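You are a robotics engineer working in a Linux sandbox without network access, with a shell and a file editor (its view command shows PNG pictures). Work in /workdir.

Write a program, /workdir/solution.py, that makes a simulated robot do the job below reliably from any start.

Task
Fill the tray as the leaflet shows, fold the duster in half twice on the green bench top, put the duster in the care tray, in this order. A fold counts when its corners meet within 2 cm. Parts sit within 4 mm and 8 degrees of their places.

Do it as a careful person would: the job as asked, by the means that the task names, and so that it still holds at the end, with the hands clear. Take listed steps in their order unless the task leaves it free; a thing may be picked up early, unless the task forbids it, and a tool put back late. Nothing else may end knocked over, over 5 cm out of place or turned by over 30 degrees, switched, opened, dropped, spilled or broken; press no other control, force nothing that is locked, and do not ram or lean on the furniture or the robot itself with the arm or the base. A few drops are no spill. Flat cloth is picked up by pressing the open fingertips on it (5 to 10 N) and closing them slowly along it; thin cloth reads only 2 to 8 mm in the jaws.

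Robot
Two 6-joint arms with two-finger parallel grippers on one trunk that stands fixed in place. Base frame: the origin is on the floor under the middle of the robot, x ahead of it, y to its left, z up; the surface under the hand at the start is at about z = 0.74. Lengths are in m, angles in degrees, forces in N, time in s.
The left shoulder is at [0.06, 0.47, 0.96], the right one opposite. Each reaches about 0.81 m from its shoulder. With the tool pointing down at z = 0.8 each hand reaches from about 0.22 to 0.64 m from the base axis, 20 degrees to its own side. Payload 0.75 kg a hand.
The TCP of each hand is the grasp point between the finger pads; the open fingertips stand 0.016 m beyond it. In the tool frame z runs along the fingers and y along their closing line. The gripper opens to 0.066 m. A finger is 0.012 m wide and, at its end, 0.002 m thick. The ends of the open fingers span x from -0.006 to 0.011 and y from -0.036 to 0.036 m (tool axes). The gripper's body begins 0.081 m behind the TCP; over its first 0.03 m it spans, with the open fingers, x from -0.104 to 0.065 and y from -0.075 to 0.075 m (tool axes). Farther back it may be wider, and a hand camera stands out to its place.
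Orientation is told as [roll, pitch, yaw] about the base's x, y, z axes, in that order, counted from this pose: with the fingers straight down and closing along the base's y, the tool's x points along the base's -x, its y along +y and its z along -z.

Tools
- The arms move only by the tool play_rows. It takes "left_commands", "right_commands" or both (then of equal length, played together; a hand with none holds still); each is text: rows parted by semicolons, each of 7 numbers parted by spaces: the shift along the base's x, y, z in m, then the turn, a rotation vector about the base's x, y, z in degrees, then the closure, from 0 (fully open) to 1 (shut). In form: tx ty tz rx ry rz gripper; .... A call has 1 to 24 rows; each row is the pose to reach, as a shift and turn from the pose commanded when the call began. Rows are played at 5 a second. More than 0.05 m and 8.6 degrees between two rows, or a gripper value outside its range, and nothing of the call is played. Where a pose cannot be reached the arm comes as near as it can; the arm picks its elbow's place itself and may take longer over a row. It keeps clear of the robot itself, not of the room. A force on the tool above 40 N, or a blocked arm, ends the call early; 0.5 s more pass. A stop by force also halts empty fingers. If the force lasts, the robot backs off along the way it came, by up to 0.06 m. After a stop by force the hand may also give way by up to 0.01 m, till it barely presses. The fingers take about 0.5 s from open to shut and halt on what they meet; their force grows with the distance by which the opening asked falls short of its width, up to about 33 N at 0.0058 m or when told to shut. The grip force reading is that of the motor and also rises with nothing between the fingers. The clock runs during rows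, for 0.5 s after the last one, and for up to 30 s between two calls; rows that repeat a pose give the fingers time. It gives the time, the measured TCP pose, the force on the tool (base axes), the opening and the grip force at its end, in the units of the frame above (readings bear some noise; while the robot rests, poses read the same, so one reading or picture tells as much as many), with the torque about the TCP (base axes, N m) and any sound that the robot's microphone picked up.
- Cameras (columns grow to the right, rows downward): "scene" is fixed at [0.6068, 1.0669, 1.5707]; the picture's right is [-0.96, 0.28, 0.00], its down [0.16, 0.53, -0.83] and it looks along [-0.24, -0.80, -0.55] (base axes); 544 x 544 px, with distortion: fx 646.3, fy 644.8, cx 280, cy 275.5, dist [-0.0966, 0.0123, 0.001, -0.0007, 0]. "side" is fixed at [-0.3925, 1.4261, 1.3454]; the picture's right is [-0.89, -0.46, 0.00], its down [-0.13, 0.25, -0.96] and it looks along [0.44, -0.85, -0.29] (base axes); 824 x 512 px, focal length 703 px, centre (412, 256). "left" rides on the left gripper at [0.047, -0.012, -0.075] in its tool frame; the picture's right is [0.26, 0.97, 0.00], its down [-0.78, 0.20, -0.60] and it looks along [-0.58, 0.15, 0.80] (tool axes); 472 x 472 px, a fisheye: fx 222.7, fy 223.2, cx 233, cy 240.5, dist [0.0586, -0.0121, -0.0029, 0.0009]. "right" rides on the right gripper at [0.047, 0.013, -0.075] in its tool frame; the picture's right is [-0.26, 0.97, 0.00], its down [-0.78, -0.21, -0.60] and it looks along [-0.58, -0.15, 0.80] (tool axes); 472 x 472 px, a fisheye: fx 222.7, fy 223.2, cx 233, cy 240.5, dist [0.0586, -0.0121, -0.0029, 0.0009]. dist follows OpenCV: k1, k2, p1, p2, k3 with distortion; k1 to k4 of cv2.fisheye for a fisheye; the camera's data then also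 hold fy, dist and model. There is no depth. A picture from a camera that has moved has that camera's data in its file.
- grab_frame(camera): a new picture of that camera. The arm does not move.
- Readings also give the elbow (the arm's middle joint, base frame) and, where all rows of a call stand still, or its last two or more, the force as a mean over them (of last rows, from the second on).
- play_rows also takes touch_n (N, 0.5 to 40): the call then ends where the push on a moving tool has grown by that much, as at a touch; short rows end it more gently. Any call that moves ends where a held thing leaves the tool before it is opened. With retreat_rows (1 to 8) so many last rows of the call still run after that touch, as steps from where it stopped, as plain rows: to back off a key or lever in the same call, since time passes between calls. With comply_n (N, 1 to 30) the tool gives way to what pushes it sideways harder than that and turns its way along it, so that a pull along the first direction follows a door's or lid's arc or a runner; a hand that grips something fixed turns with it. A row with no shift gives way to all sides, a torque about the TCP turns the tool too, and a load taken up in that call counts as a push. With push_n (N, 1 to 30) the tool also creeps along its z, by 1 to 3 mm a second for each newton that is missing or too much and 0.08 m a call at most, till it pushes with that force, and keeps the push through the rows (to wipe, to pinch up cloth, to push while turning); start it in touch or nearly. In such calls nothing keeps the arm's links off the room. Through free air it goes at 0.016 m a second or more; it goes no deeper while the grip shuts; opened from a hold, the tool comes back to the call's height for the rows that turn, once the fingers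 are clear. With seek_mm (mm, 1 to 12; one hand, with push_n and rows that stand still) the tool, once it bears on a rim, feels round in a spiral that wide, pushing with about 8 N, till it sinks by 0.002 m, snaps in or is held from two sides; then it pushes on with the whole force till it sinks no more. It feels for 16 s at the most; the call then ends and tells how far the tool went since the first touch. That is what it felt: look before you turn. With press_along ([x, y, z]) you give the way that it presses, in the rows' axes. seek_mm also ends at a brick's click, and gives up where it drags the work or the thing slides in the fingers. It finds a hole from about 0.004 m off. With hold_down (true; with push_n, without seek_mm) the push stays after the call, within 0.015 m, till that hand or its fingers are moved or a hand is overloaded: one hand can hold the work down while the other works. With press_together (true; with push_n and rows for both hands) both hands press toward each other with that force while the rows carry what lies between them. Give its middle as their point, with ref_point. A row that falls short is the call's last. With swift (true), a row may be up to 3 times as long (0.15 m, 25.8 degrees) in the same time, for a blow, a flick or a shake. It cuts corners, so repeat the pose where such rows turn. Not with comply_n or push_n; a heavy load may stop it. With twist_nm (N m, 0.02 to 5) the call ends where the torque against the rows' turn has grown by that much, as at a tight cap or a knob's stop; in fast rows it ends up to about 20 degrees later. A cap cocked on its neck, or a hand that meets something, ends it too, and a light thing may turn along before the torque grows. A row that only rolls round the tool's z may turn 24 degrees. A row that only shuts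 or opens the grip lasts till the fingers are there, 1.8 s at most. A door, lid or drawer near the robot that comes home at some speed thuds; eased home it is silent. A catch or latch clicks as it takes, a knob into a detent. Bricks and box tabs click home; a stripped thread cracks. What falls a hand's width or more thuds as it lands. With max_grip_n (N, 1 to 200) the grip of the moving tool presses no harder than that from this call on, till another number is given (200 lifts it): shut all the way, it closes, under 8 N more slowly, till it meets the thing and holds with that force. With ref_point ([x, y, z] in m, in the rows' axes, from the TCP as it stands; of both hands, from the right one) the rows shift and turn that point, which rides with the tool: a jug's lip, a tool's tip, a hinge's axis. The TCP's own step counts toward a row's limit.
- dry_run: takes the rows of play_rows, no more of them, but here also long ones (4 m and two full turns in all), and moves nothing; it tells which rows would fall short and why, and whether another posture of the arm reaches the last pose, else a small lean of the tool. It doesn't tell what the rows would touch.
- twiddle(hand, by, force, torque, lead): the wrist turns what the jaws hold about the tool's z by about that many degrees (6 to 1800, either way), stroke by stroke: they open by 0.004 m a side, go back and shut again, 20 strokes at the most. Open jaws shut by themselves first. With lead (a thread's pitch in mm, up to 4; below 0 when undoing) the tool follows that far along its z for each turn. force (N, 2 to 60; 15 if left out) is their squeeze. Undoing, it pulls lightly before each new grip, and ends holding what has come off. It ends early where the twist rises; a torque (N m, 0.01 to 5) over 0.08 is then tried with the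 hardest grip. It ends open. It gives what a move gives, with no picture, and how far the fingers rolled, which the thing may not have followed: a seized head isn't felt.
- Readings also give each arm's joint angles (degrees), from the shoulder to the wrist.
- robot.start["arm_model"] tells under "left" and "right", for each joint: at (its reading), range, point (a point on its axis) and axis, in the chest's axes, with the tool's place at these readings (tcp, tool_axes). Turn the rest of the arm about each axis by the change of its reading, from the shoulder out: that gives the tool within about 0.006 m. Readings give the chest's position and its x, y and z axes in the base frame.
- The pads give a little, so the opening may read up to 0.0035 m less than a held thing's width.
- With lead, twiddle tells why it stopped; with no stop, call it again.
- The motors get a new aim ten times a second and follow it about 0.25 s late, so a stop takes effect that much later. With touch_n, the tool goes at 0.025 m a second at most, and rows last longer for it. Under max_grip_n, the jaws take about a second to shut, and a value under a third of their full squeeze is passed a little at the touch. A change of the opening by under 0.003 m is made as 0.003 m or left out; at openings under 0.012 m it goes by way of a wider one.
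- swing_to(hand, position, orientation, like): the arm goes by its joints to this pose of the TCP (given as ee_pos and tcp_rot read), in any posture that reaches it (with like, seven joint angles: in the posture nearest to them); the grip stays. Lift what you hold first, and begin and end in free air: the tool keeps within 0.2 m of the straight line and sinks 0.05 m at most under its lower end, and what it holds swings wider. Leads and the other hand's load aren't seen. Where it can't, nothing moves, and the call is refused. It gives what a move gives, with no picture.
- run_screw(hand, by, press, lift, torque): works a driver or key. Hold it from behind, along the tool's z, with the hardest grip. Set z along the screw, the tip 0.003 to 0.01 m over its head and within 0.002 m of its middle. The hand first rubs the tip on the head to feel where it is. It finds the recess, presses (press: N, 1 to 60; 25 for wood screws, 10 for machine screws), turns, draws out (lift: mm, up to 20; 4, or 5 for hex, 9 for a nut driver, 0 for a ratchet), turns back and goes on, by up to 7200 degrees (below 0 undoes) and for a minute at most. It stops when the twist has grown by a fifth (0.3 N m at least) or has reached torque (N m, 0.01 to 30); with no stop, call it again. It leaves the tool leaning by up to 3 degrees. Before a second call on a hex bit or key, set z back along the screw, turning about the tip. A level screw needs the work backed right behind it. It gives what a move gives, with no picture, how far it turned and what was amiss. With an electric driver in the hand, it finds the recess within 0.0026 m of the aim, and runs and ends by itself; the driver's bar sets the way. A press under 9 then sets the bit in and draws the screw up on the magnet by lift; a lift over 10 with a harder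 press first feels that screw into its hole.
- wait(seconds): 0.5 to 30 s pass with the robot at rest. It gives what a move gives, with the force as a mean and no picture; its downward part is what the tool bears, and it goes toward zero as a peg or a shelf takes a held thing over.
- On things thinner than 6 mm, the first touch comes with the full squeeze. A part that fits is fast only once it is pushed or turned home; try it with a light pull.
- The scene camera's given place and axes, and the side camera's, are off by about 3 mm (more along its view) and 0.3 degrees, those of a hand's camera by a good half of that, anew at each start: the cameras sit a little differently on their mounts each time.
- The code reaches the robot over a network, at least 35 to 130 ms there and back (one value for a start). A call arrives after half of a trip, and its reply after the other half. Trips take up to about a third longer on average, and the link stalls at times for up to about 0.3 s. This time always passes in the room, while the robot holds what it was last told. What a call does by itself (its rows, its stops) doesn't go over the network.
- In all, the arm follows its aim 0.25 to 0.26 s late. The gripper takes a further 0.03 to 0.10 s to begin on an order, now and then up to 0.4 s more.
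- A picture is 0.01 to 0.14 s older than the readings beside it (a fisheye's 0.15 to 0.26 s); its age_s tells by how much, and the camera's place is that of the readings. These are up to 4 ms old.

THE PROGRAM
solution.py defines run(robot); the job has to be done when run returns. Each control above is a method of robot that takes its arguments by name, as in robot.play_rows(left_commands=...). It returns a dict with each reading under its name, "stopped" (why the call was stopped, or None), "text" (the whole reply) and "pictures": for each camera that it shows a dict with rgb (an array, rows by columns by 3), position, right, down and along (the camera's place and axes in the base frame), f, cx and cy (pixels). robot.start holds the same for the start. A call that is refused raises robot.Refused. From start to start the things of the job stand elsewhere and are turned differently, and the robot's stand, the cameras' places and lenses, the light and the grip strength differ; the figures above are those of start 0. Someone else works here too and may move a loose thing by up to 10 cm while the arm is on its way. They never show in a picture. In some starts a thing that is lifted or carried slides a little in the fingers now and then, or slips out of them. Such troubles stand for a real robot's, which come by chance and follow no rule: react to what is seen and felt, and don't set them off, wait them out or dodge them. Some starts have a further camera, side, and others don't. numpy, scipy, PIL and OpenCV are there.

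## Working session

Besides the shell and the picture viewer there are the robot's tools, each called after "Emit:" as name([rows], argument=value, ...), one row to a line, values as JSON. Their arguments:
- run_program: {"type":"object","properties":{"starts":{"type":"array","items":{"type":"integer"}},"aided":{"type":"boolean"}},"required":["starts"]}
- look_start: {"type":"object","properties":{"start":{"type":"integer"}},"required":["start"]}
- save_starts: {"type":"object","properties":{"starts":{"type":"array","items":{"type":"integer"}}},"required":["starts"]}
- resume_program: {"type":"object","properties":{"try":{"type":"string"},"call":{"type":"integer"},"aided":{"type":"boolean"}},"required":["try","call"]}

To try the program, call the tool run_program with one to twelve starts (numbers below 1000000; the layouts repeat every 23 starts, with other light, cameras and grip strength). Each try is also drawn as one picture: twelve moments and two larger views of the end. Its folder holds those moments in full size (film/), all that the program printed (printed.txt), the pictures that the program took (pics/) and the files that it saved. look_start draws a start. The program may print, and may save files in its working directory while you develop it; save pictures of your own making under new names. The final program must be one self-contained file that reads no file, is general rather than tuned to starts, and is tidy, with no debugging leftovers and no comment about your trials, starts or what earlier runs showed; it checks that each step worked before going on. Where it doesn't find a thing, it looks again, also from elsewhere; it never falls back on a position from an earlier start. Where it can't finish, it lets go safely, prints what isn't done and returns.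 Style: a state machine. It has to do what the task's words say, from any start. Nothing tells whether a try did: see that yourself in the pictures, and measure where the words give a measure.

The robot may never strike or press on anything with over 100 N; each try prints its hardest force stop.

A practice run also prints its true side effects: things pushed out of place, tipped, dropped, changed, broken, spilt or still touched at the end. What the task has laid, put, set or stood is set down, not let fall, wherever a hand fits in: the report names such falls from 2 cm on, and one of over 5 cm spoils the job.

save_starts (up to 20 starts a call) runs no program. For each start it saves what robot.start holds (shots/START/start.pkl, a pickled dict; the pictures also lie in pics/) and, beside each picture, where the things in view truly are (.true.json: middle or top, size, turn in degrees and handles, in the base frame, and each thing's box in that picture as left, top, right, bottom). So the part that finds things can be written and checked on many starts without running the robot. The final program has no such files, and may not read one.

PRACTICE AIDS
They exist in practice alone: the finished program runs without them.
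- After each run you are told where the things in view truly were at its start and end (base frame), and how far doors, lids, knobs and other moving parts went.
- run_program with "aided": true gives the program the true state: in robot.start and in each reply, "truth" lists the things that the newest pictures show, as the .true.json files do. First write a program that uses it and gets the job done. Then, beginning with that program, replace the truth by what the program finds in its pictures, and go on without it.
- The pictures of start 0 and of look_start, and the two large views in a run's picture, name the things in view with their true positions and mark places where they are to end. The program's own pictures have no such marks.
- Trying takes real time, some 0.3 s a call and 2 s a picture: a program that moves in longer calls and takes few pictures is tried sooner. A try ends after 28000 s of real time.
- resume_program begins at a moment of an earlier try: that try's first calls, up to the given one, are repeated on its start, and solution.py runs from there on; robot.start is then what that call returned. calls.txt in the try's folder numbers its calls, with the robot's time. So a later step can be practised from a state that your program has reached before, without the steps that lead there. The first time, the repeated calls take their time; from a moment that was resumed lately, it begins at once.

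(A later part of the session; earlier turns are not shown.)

View /workdir/dev/a.png

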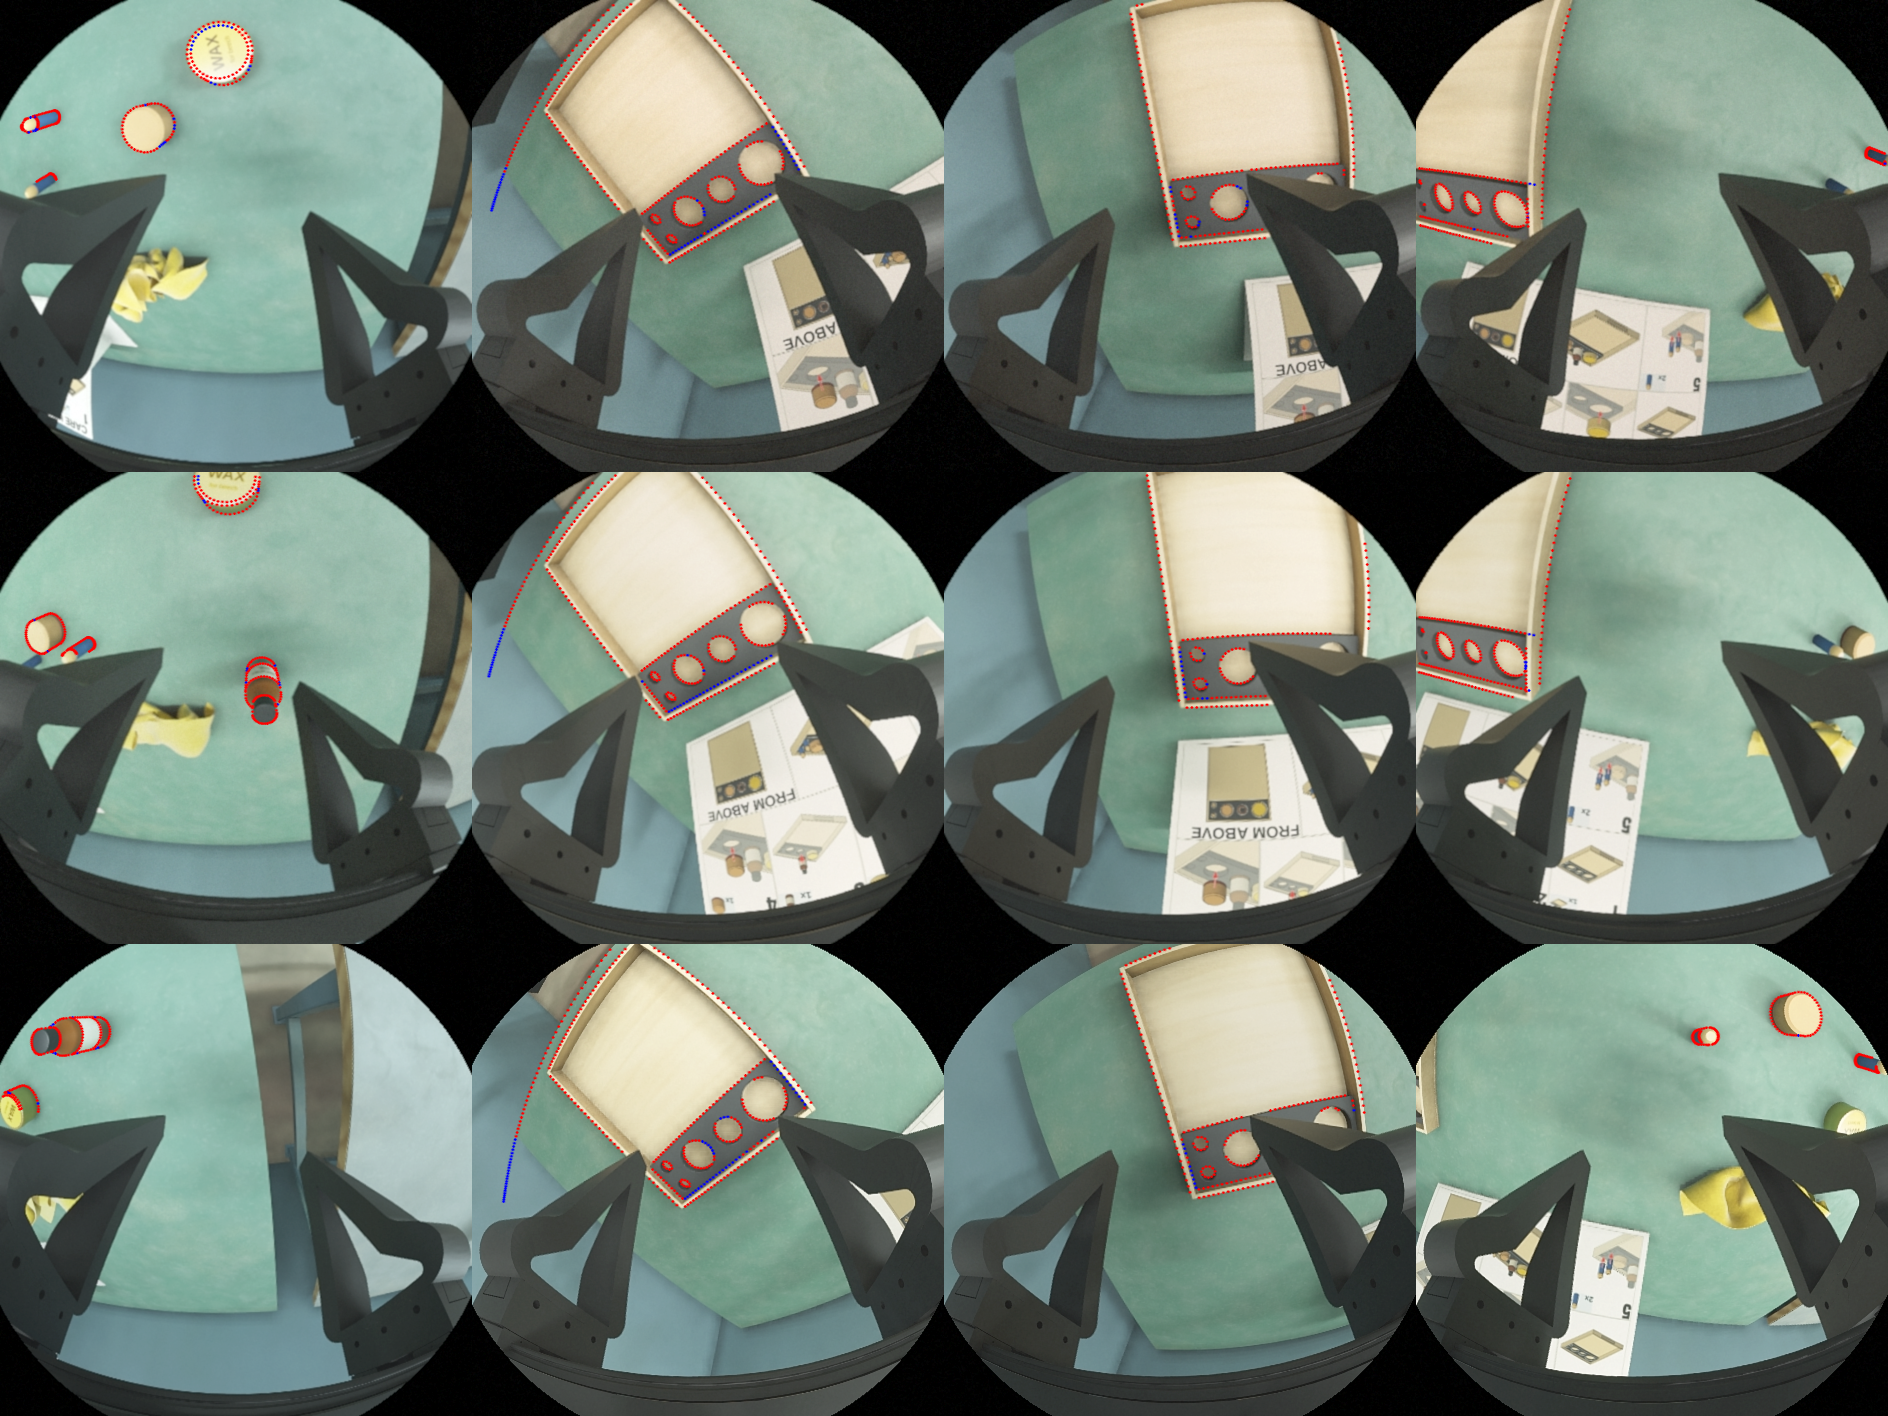

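```bash
cd /workdir && ls && ls dev src runs && wc -l src/* && cat src/s1_core.py
```

```text
dev
pics
runs
shots
solution.py
src
start0
dev:
__pycache__
a.png
b.png
base.py
build.sh
cl.py
data.py
exp_c1.py
exp_c2.py
exp_c3.py
exp_cal.py
exp_p1.py
fit0.pkl
fit0.py
fit1.py
fit2.py
harness.py
m0.png
m1.png
m2.png
m3.png
mock.py
montage.py
show.py
sol.py
t1.py
t10.py
t11.py
t12.py
t2.py
t3.py
t4.py
t5.py
t6.py
t7.py
t8.py
t9.py
theta.pkl
tones.pkl
tones2.pkl
trayviews.pkl
use.sh

runs:
003_start0
004_start0
004_start10
004_start3
005_start0
005_start6
006_start0
006_start14
006_start3
006_start6
007_start0
007_start14
007_start3
008_start0
009_start0
009_start10
009_start3

src:
s1_core.py
s1b_shapes.py
s2_body.py
  183 src/s1_core.py
  181 src/s1b_shapes.py
  406 src/s2_body.py
  770 total
import numpy as np
import cv2
from scipy.spatial.transform import Rotation

BENCH_Z = 0.74
FULL_OPEN = 0.066
TIP = 0.016                       # the fingertips stand this far beyond the TCP
UP = np.array([0.0, 0.0, 1.0])
FINGERS_DOWN = np.diag([-1.0, 1.0, -1.0])


class Setback(Exception):
    """A step did not work; the state machine decides what comes next."""


# ---------------------------------------------------------------- geometry

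def unit(v):
    v = np.asarray(v, float)
    return v / (np.linalg.norm(v, axis=-1, keepdims=True) + 1e-12)


def dist(a, b):
    return float(np.linalg.norm(np.subtract(a, b)))


def heading(v):
    return float(np.degrees(np.arctan2(v[1], v[0])))


def along(angle):
    return np.array([np.cos(np.radians(angle)), np.sin(np.radians(angle)), 0.0])


def wrap(angle, period=360):
    return (angle + period / 2) % period - period / 2


def at(xy, height=0.0):
    """The point so high above the bench."""
    return np.array([xy[0], xy[1], BENCH_Z + height])


def turn(vector):
    return Rotation.from_rotvec(vector, degrees=True).as_matrix()


def turn_vector(rot):
    return Rotation.from_matrix(rot).as_rotvec(degrees=True)


def pose(pos, rot=np.eye(3)):
    frame = np.eye(4)
    frame[:3, :3], frame[:3, 3] = rot, pos
    return frame


def apply(frame, points):
    return np.asarray(points) @ frame[:3, :3].T + frame[:3, 3]


def inverse(frame):
    return pose(-frame[:3, :3].T @ frame[:3, 3], frame[:3, :3].T)


def shifted(frame, shift):
    return pose(frame[:3, 3] + shift, frame[:3, :3])


def nudged(frame, step):
    """The frame shifted (m) and turned about its own origin (degrees)."""
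    return pose(frame[:3, 3] + step[:3], turn(step[3:]) @ frame[:3, :3])


def offset(start, end):
    """The step that nudges start into end."""
    return np.r_[end[:3, 3] - start[:3, 3], turn_vector(end[:3, :3] @ start[:3, :3].T)]


def tool(pos, yaw=0.0, lean=0.0, toward=None):
    """A TCP pose with the fingers down, their tips leaning toward a heading."""
    axis = along((yaw if toward is None else toward) - 90)
    return pose(pos, turn(lean * axis) @ turn(yaw * UP) @ FINGERS_DOWN)


# ---------------------------------------------------------------- the arms

class Arm:
    """Kinematics of one arm, with a model of how the true hand lies off its readings.

    The model's terms: six joint offsets, four sags under gravity, an offset of the tool and one of the shoulder."""

    JOINTS = [0, 1, 3, 4, 5, 6]
    SPREAD = np.array([1.3, 1.0, 1.0, 4.0, 2.0, 2.5] + [1.2] * 4
                      + [0.003] * 3 + [0.3, 0.3, 0.5] + [0.002] * 3 + [0.3] * 3)

    def __init__(self, side, start):
        model = start["arm_model"][side]
        chest = pose(start["chest position"], np.array(start["chest axes"]).T)
        self.side = side
        self.axis = unit(np.array(model["axis"])[self.JOINTS] @ chest[:3, :3].T)
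        self.point = apply(chest, np.array(model["point"])[self.JOINTS])
        self.zero = np.array(model["at"])[self.JOINTS]
        self.range = np.array(model["range"])[self.JOINTS]
        self.home = chest @ pose(model["tcp"], Rotation.from_matrix(np.array(model["tool_axes"]).T).as_matrix())
        self.shoulder = self.point[1]
        self.errors = np.zeros(len(self.SPREAD))
        self.camera_shift = np.zeros(3)
        self.bench_tone = None    # the bench's colour in this hand's camera
        self.aim_width = start[side + "_gripper_width"]
        self.read(start)

    def read(self, reply):
        side = self.side
        rot = Rotation.from_euler("xyz", reply[side + "_tcp_rot"], degrees=True).as_matrix()
        self.reading = pose(reply[side + "_ee_pos"], rot @ FINGERS_DOWN)
        self.joints = np.array(reply[side + "_joint angles"])[self.JOINTS]
        self.width = reply[side + "_gripper_width"]
        self.force = np.array(reply[side + "_ft_force"])

    def chain(self, joints):
        """The TCP pose, and each joint's axis and a point on it."""
        rot, shift, axes, points = np.eye(3), np.zeros(3), [], []
        for axis, point, step in zip(self.axis, self.point, turn(self.axis * (joints - self.zero)[:, None])):
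            axes.append(rot @ axis)
            points.append(rot @ point + shift)
            shift = shift + rot @ (point - step @ point)
            rot = rot @ step
        return pose(shift, rot) @ self.home, np.array(axes), np.array(points)

    @staticmethod
    def jacobian(tcp, axes, points):
        return np.vstack([np.radians(np.cross(axes, tcp[:3, 3] - points)).T, axes.T])

    def correction(self, joints):
        """The transform from read to true poses in this posture, and its slope by the model's terms."""
        tcp, axes, points = self.chain(joints)
        e = self.errors
        lever = np.einsum("ij,ij->i", np.cross(tcp[:3, 3] - points[1:5], -UP), axes[1:5])
        true, axes, points = self.chain(joints + e[:6] + np.r_[0, e[6:10] * lever, 0])
        stand = pose(self.shoulder + e[16:19], turn(e[19:])) @ pose(-self.shoulder)
        true = stand @ true @ pose(e[10:13], turn(e[13:16]))
        by_joint = self.jacobian(true, axes, points)
        by_stand = np.eye(6)
        by_stand[:3, 3:] = np.radians(np.cross(np.eye(3), true[:3, 3] - self.shoulder)).T
        slope = np.hstack([by_joint, by_joint[:, 1:5] * lever, np.kron(np.eye(2), true[:3, :3]), by_stand])
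        return true @ inverse(tcp), slope

    @property
    def pose(self):
        return self.correction(self.joints)[0] @ self.reading

    @property
    def pos(self):
        return self.pose[:3, 3]

    def solve(self, target, joints):
        """Joint angles for a read pose, found from a nearby posture."""
        for _ in range(25):
            tcp, axes, points = self.chain(joints)
            weight = np.array([200.0] * 3 + [1.0] * 3)
            miss = offset(tcp, target) * weight
            if np.abs(miss).max() < 0.02:
                break
            slope = self.jacobian(tcp, axes, points) * weight[:, None]
            step = np.linalg.solve(slope.T @ slope + 1e-3 * np.eye(6), slope.T @ miss)
            joints = joints + step * min(1, 25 / np.abs(step).max())
        return joints

    def as_read(self, target, joints):
        """The reading at which the hand truly stands at target, and the joint angles there."""
        aim = target
        for _ in range(2):
            joints = self.solve(aim, joints)
            aim = inverse(self.correction(joints)[0]) @ target
        return aim, joints

    def azimuth(self, pos):
        return heading(np.subtract(pos[:2], self.shoulder[:2]))

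    def stretch(self, target):
        """How far the wrist is from the shoulder."""
        return dist(apply(target, [0, 0, -0.2]), self.shoulder)
```

```bash
cd /workdir && cat src/s1b_shapes.py
```

```text
# ---------------------------------------------------------------- what things look like

# A tone is log(R/G), log(B/G) and log(G), counted from the bench's. A surface's hues lie between two ends,
# its brightness within a range.
COLOURS = {
    "bench": (-0.06, -0.02, 0.05, 0.0, -0.9, 0.25),
    "cloth": (0.27, -0.3, 0.36, -0.85, -0.9, 0.35),
    "lid": (0.25, 0.08, 0.35, -1.4, -0.7, 0.35),
    "brass": (0.25, 0.05, 0.28, -0.55, -1.1, 0.35),
    "mirror": (0.05, -0.22, 0.12, -0.52, -0.8, -0.2),
    "cork": (0.3, -0.08, 0.36, -0.32, -1.0, 0.3),
    "wax": (0.23, 0.0, 0.34, -0.27, -0.5, 0.35),
    "blue": (-0.02, 0.22, -0.23, 0.45, -1.3, -0.3),
    "amber": (0.33, -0.19, 0.68, -0.5, -1.25, -0.5),
    "label": (0.07, -0.08, 0.22, 0.0, -0.55, 0.25),
    "glass": (-0.04, -0.07, 0.25, -0.14, -1.45, -0.4),
    "cap": (0.07, 0.0, 0.22, 0.09, -1.5, 0.1),
    "black": (0.12, 0.02, 0.24, 0.1, -1.8, -0.6),
    "wood": (0.29, 0.0, 0.42, -0.27, -0.6, 0.35),
}
COLOUR = {name: index for index, name in enumerate(COLOURS)}
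COLOUR_TABLE = np.array(list(COLOURS.values()), np.float32).T
ANY = -1


def likeness(tones, colour):
    """From 0 to 1: how well these tones fit a surface (an index, or an array of them)."""
    red, blue, last_red, last_blue, low, high = COLOUR_TABLE[:, colour]
    span_red, span_blue, red, blue = last_red - red, last_blue - blue, tones[..., 0] - red, tones[..., 1] - blue
    share = np.clip((red * span_red + blue * span_blue) / (span_red ** 2 + span_blue ** 2), 0, 1)
    miss = (red - share * span_red) ** 2 + (blue - share * span_blue) ** 2
    return 1 / (1 + (miss / 0.1 ** 2 + (tones[..., 2] - np.clip(tones[..., 2], low, high)) ** 2 / 0.3 ** 2) ** 2)


class Edges:
    """Points on a thing's edges: each with its tangent, a direction across, and the surfaces before and after."""

    def __init__(self, pieces):
        columns = [[np.broadcast_to(c, np.shape(piece[0])[:2 if i < 3 else 1]) for i, c in enumerate(piece)] for piece in pieces]
        self.points, self.tangents, self.across, self.before, self.after = (np.concatenate(c) for c in zip(*columns))

    def only(self, keep):
        return Edges([(self.points[keep], self.tangents[keep], self.across[keep], self.before[keep], self.after[keep])])

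    def moved(self, frame):
        rot = frame[:3, :3].T
        return Edges([(apply(frame, self.points), self.tangents @ rot, self.across @ rot, self.before, self.after)])


def straight(start, end, across, before, after, count):
    share = (np.arange(count)[:, None] + 0.5) / count
    return np.add(start, share * np.subtract(end, start)), unit(np.subtract(end, start)), np.array(across, float), before, after


def circle(count):
    angle = (np.arange(count) + 0.5) * 2 * np.pi / count
    return np.stack([np.cos(angle), np.sin(angle), 0 * angle], axis=1)


class Round:
    """A turned part. Its profile runs from the foot up, in mm: height, radius and the surface from there on."""

    def __init__(self, name, profile, key, grip, least=0.45):
        self.name = name
        self.z, self.r = np.array([[0, 0]] + [ring[:2] for ring in profile] + [[profile[-1][0], 0]]).T / 1000
        self.colours = [COLOUR[ring[2]] for ring in profile[:1] + profile]
        self.height, self.radius = self.z[-1], self.r.max()
        self.key_colour, self.key_height = COLOUR[key[0]], key[1]
        self.least = least        # the lowest rating that counts as a find
        self.grip = grip          # the TCP's height over the foot when the part is held

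    def hull(self):
        return np.concatenate([circle(16) * r + UP * z for z, r in zip(self.z, self.r)])

    def edges(self, eye):
        radial = circle(40)
        tangent = np.cross(UP, radial)
        rise, flare = np.diff(self.z), np.diff(self.r)
        normals = unit(radial * rise[:, None, None] - UP * flare[:, None, None])
        rings = radial * self.r[:, None, None] + UP * self.z[:, None, None]
        facing = ((eye - rings[:-1]) * normals).sum(-1)
        pieces = []
        for i in range(1, len(self.z) - 1):
            lower, upper = facing[i - 1] > 0, facing[i] > 0
            rim = lower != upper
            colours = np.where(lower, self.colours[i - 1], self.colours[i])
            pieces.append((rings[i, rim], tangent[rim], unit(normals[i - 1] + normals[i])[rim], colours[rim], ANY))
            if self.colours[i - 1] != self.colours[i]:
                paint = (facing[i - 1] > 0.1 * dist(eye, 0)) & (facing[i] > 0.1 * dist(eye, 0))
                pieces.append((rings[i, paint], tangent[paint], unit(rings[i + 1] - rings[i])[paint],
                               self.colours[i - 1], self.colours[i]))
            for j in np.flatnonzero(upper != np.roll(upper, 1)):
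                share = facing[i, j] / (facing[i, j] - facing[i, j - 1])
                ends = rings[i:i + 2, j] * (1 - share) + rings[i:i + 2, j - 1] * share
                length = dist(np.cross(ends[1] - ends[0], unit(eye)), 0)
                pieces.append(straight(*ends, normals[i, j], self.colours[i], ANY, int(length / 0.002)))
        edges = Edges(pieces)
        way = edges.points[:, None] + unit(eye - edges.points)[:, None] * np.arange(0.002, 0.08, 0.003)[:, None]
        inside = np.hypot(way[..., 0], way[..., 1]) < np.interp(way[..., 2], self.z[1:-1], self.r[1:-1], 0, 0) - 0.0003
        return edges.only(~inside.any(axis=1))


TIN = Round("wax tin", [(0, 26.2, "mirror"), (30.4, 26.4, "brass"), (31, 25.8, "brass"), (31, 23.1, "lid")], ("lid", 0.031), 0.022)
BOTTLE = Round("oil bottle", [(0, 16.8, "glass"), (18, 17.2, "label"), (48.2, 17.2, "amber"), (55.5, 16.7, "amber"),
                              (70.2, 10.3, "cap"), (84, 10.3, "cap")], ("amber", 0.060), 0.046)
CORK = Round("cork block", [(0, 21.8, "cork"), (30, 22.1, "cork"), (34, 18.3, "cork")], ("cork", 0.030), 0.025, 0.65)
STICK = Round("filler stick", [(0, 8, "blue"), (37.7, 7.8, "wax"), (46, 7.4, "wax"), (52, 3.6, "wax")], ("blue", 0.020), 0.040)
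PARTS = (TIN, BOTTLE, CORK, STICK)


class Tray:
    """The care tray, about the middle of its underside; the insert lies at its +x end."""

    name = "care tray"
    HALF = np.array([0.152, 0.116])
    HEIGHT, WALL, FLOOR = 0.030, 0.006, 0.004
    INSERT_FROM, INSERT_TOP = 0.072, 0.016
    PLAY = 0.0013
    # The leaflet's steps in their order: the part, its pocket, and the yaw at which the fingers have room there.
    POCKETS = [(TIN, (0.109, 0.075), -45), (BOTTLE, (0.109, 0.0144), 0), (CORK, (0.109, -0.0412), 45),
               (STICK, (0.1284, -0.0904), 0), (STICK, (0.0904, -0.0904), 0)]

    def edges(self, eye):
        wood, black, bench = COLOUR["wood"], COLOUR["black"], COLOUR["bench"]
        inner = self.HALF - self.WALL
        pieces = []
        for axis, sign in ((0, 1), (0, -1), (1, 1), (1, -1)):
            out, run = sign * np.eye(3)[axis], np.eye(3)[1 - axis]
            middle = out * self.HALF[axis] + UP * (self.HEIGHT if eye @ out < self.HALF[axis] else 0)
            pieces.append(straight(middle - run * inner[1 - axis], middle + run * inner[1 - axis], out, wood, bench, 36))
            if (axis, sign) != (0, -1):
                middle = out * inner[axis] + UP * (self.INSERT_TOP if eye @ out < inner[axis] else self.HEIGHT)
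                first = self.INSERT_FROM + 0.004 if axis else -inner[1]
                pieces.append(straight(middle + run * first, middle + run * inner[1 - axis], out, black, wood, 12 if axis else 36))
        front = np.array([self.INSERT_FROM, 0, self.FLOOR if eye[0] < self.INSERT_FROM else self.INSERT_TOP])
        pieces.append(straight(front - [0, inner[1], 0], front + [0, inner[1], 0], [-1, 0, 0], black, wood, 36))
        for part, place, _ in self.POCKETS:
            radius = part.radius + self.PLAY
            radial = circle(int(radius * 1400))
            for level, other, sign in ((self.INSERT_TOP, self.FLOOR, 1), (self.FLOOR, self.INSERT_TOP, -1)):
                points = radial * radius + [*place, level]
                behind = points + (eye - points) * (other - level) / (eye[2] - level)
                seen = np.linalg.norm(behind[:, :2] - place, axis=1) < radius - 0.0005
                pieces.append((points[seen], np.cross(UP, radial)[seen], -radial[seen], black, wood))
        return Edges(pieces)


class BenchEdge:
    """The bench top's edge toward the robot; it runs along y."""

    name = "bench"

    def edges(self, eye):
        return Edges([straight([0, -0.6, 0], [0, 0.5, 0], [-1, 0, 0], COLOUR["bench"], ANY, 110)])


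class Fingers:
    """The fingers at an opening, in the tool's frame."""

    WEDGE = np.array([[-2, 0, 16.4], [9, 0, 16.4], [7.6, 4, 16.8], [36, 0, -59], [-10, 1, -59], [23.3, 35, -59], [-10, 35, -59]]) / 1000
    KNUCKLE = np.array([[x, y, z] for x, z in ((-0.02, -0.05), (0.019, -0.036), (0.032, -0.05), (0.034, -0.068), (-0.02, -0.08))
                        for y in (0.003, 0.038)])

    def __init__(self, width):
        self.width = width

    def both(self, points):
        return [(points + [0, self.width / 2, 0]) * [1, side, 1] for side in (1, -1)]

    def edges(self, eye):
        pieces = []
        for wedge, side in zip(self.both(self.WEDGE), (1, -1)):
            for start, end, share, across in ((0, 4, 0.35, [-1, -side, 0]), (2, 5, 0.3, [1, side, 0]), (0, 1, 1, [0, -side, 1])):
                last = wedge[start] + share * (wedge[end] - wedge[start])
                pieces.append(straight(wedge[start], last, across, COLOUR["black"], ANY, 6 if share == 1 else 16))
        return Edges(pieces)


TRAY, BENCH = Tray(), BenchEdge()
```

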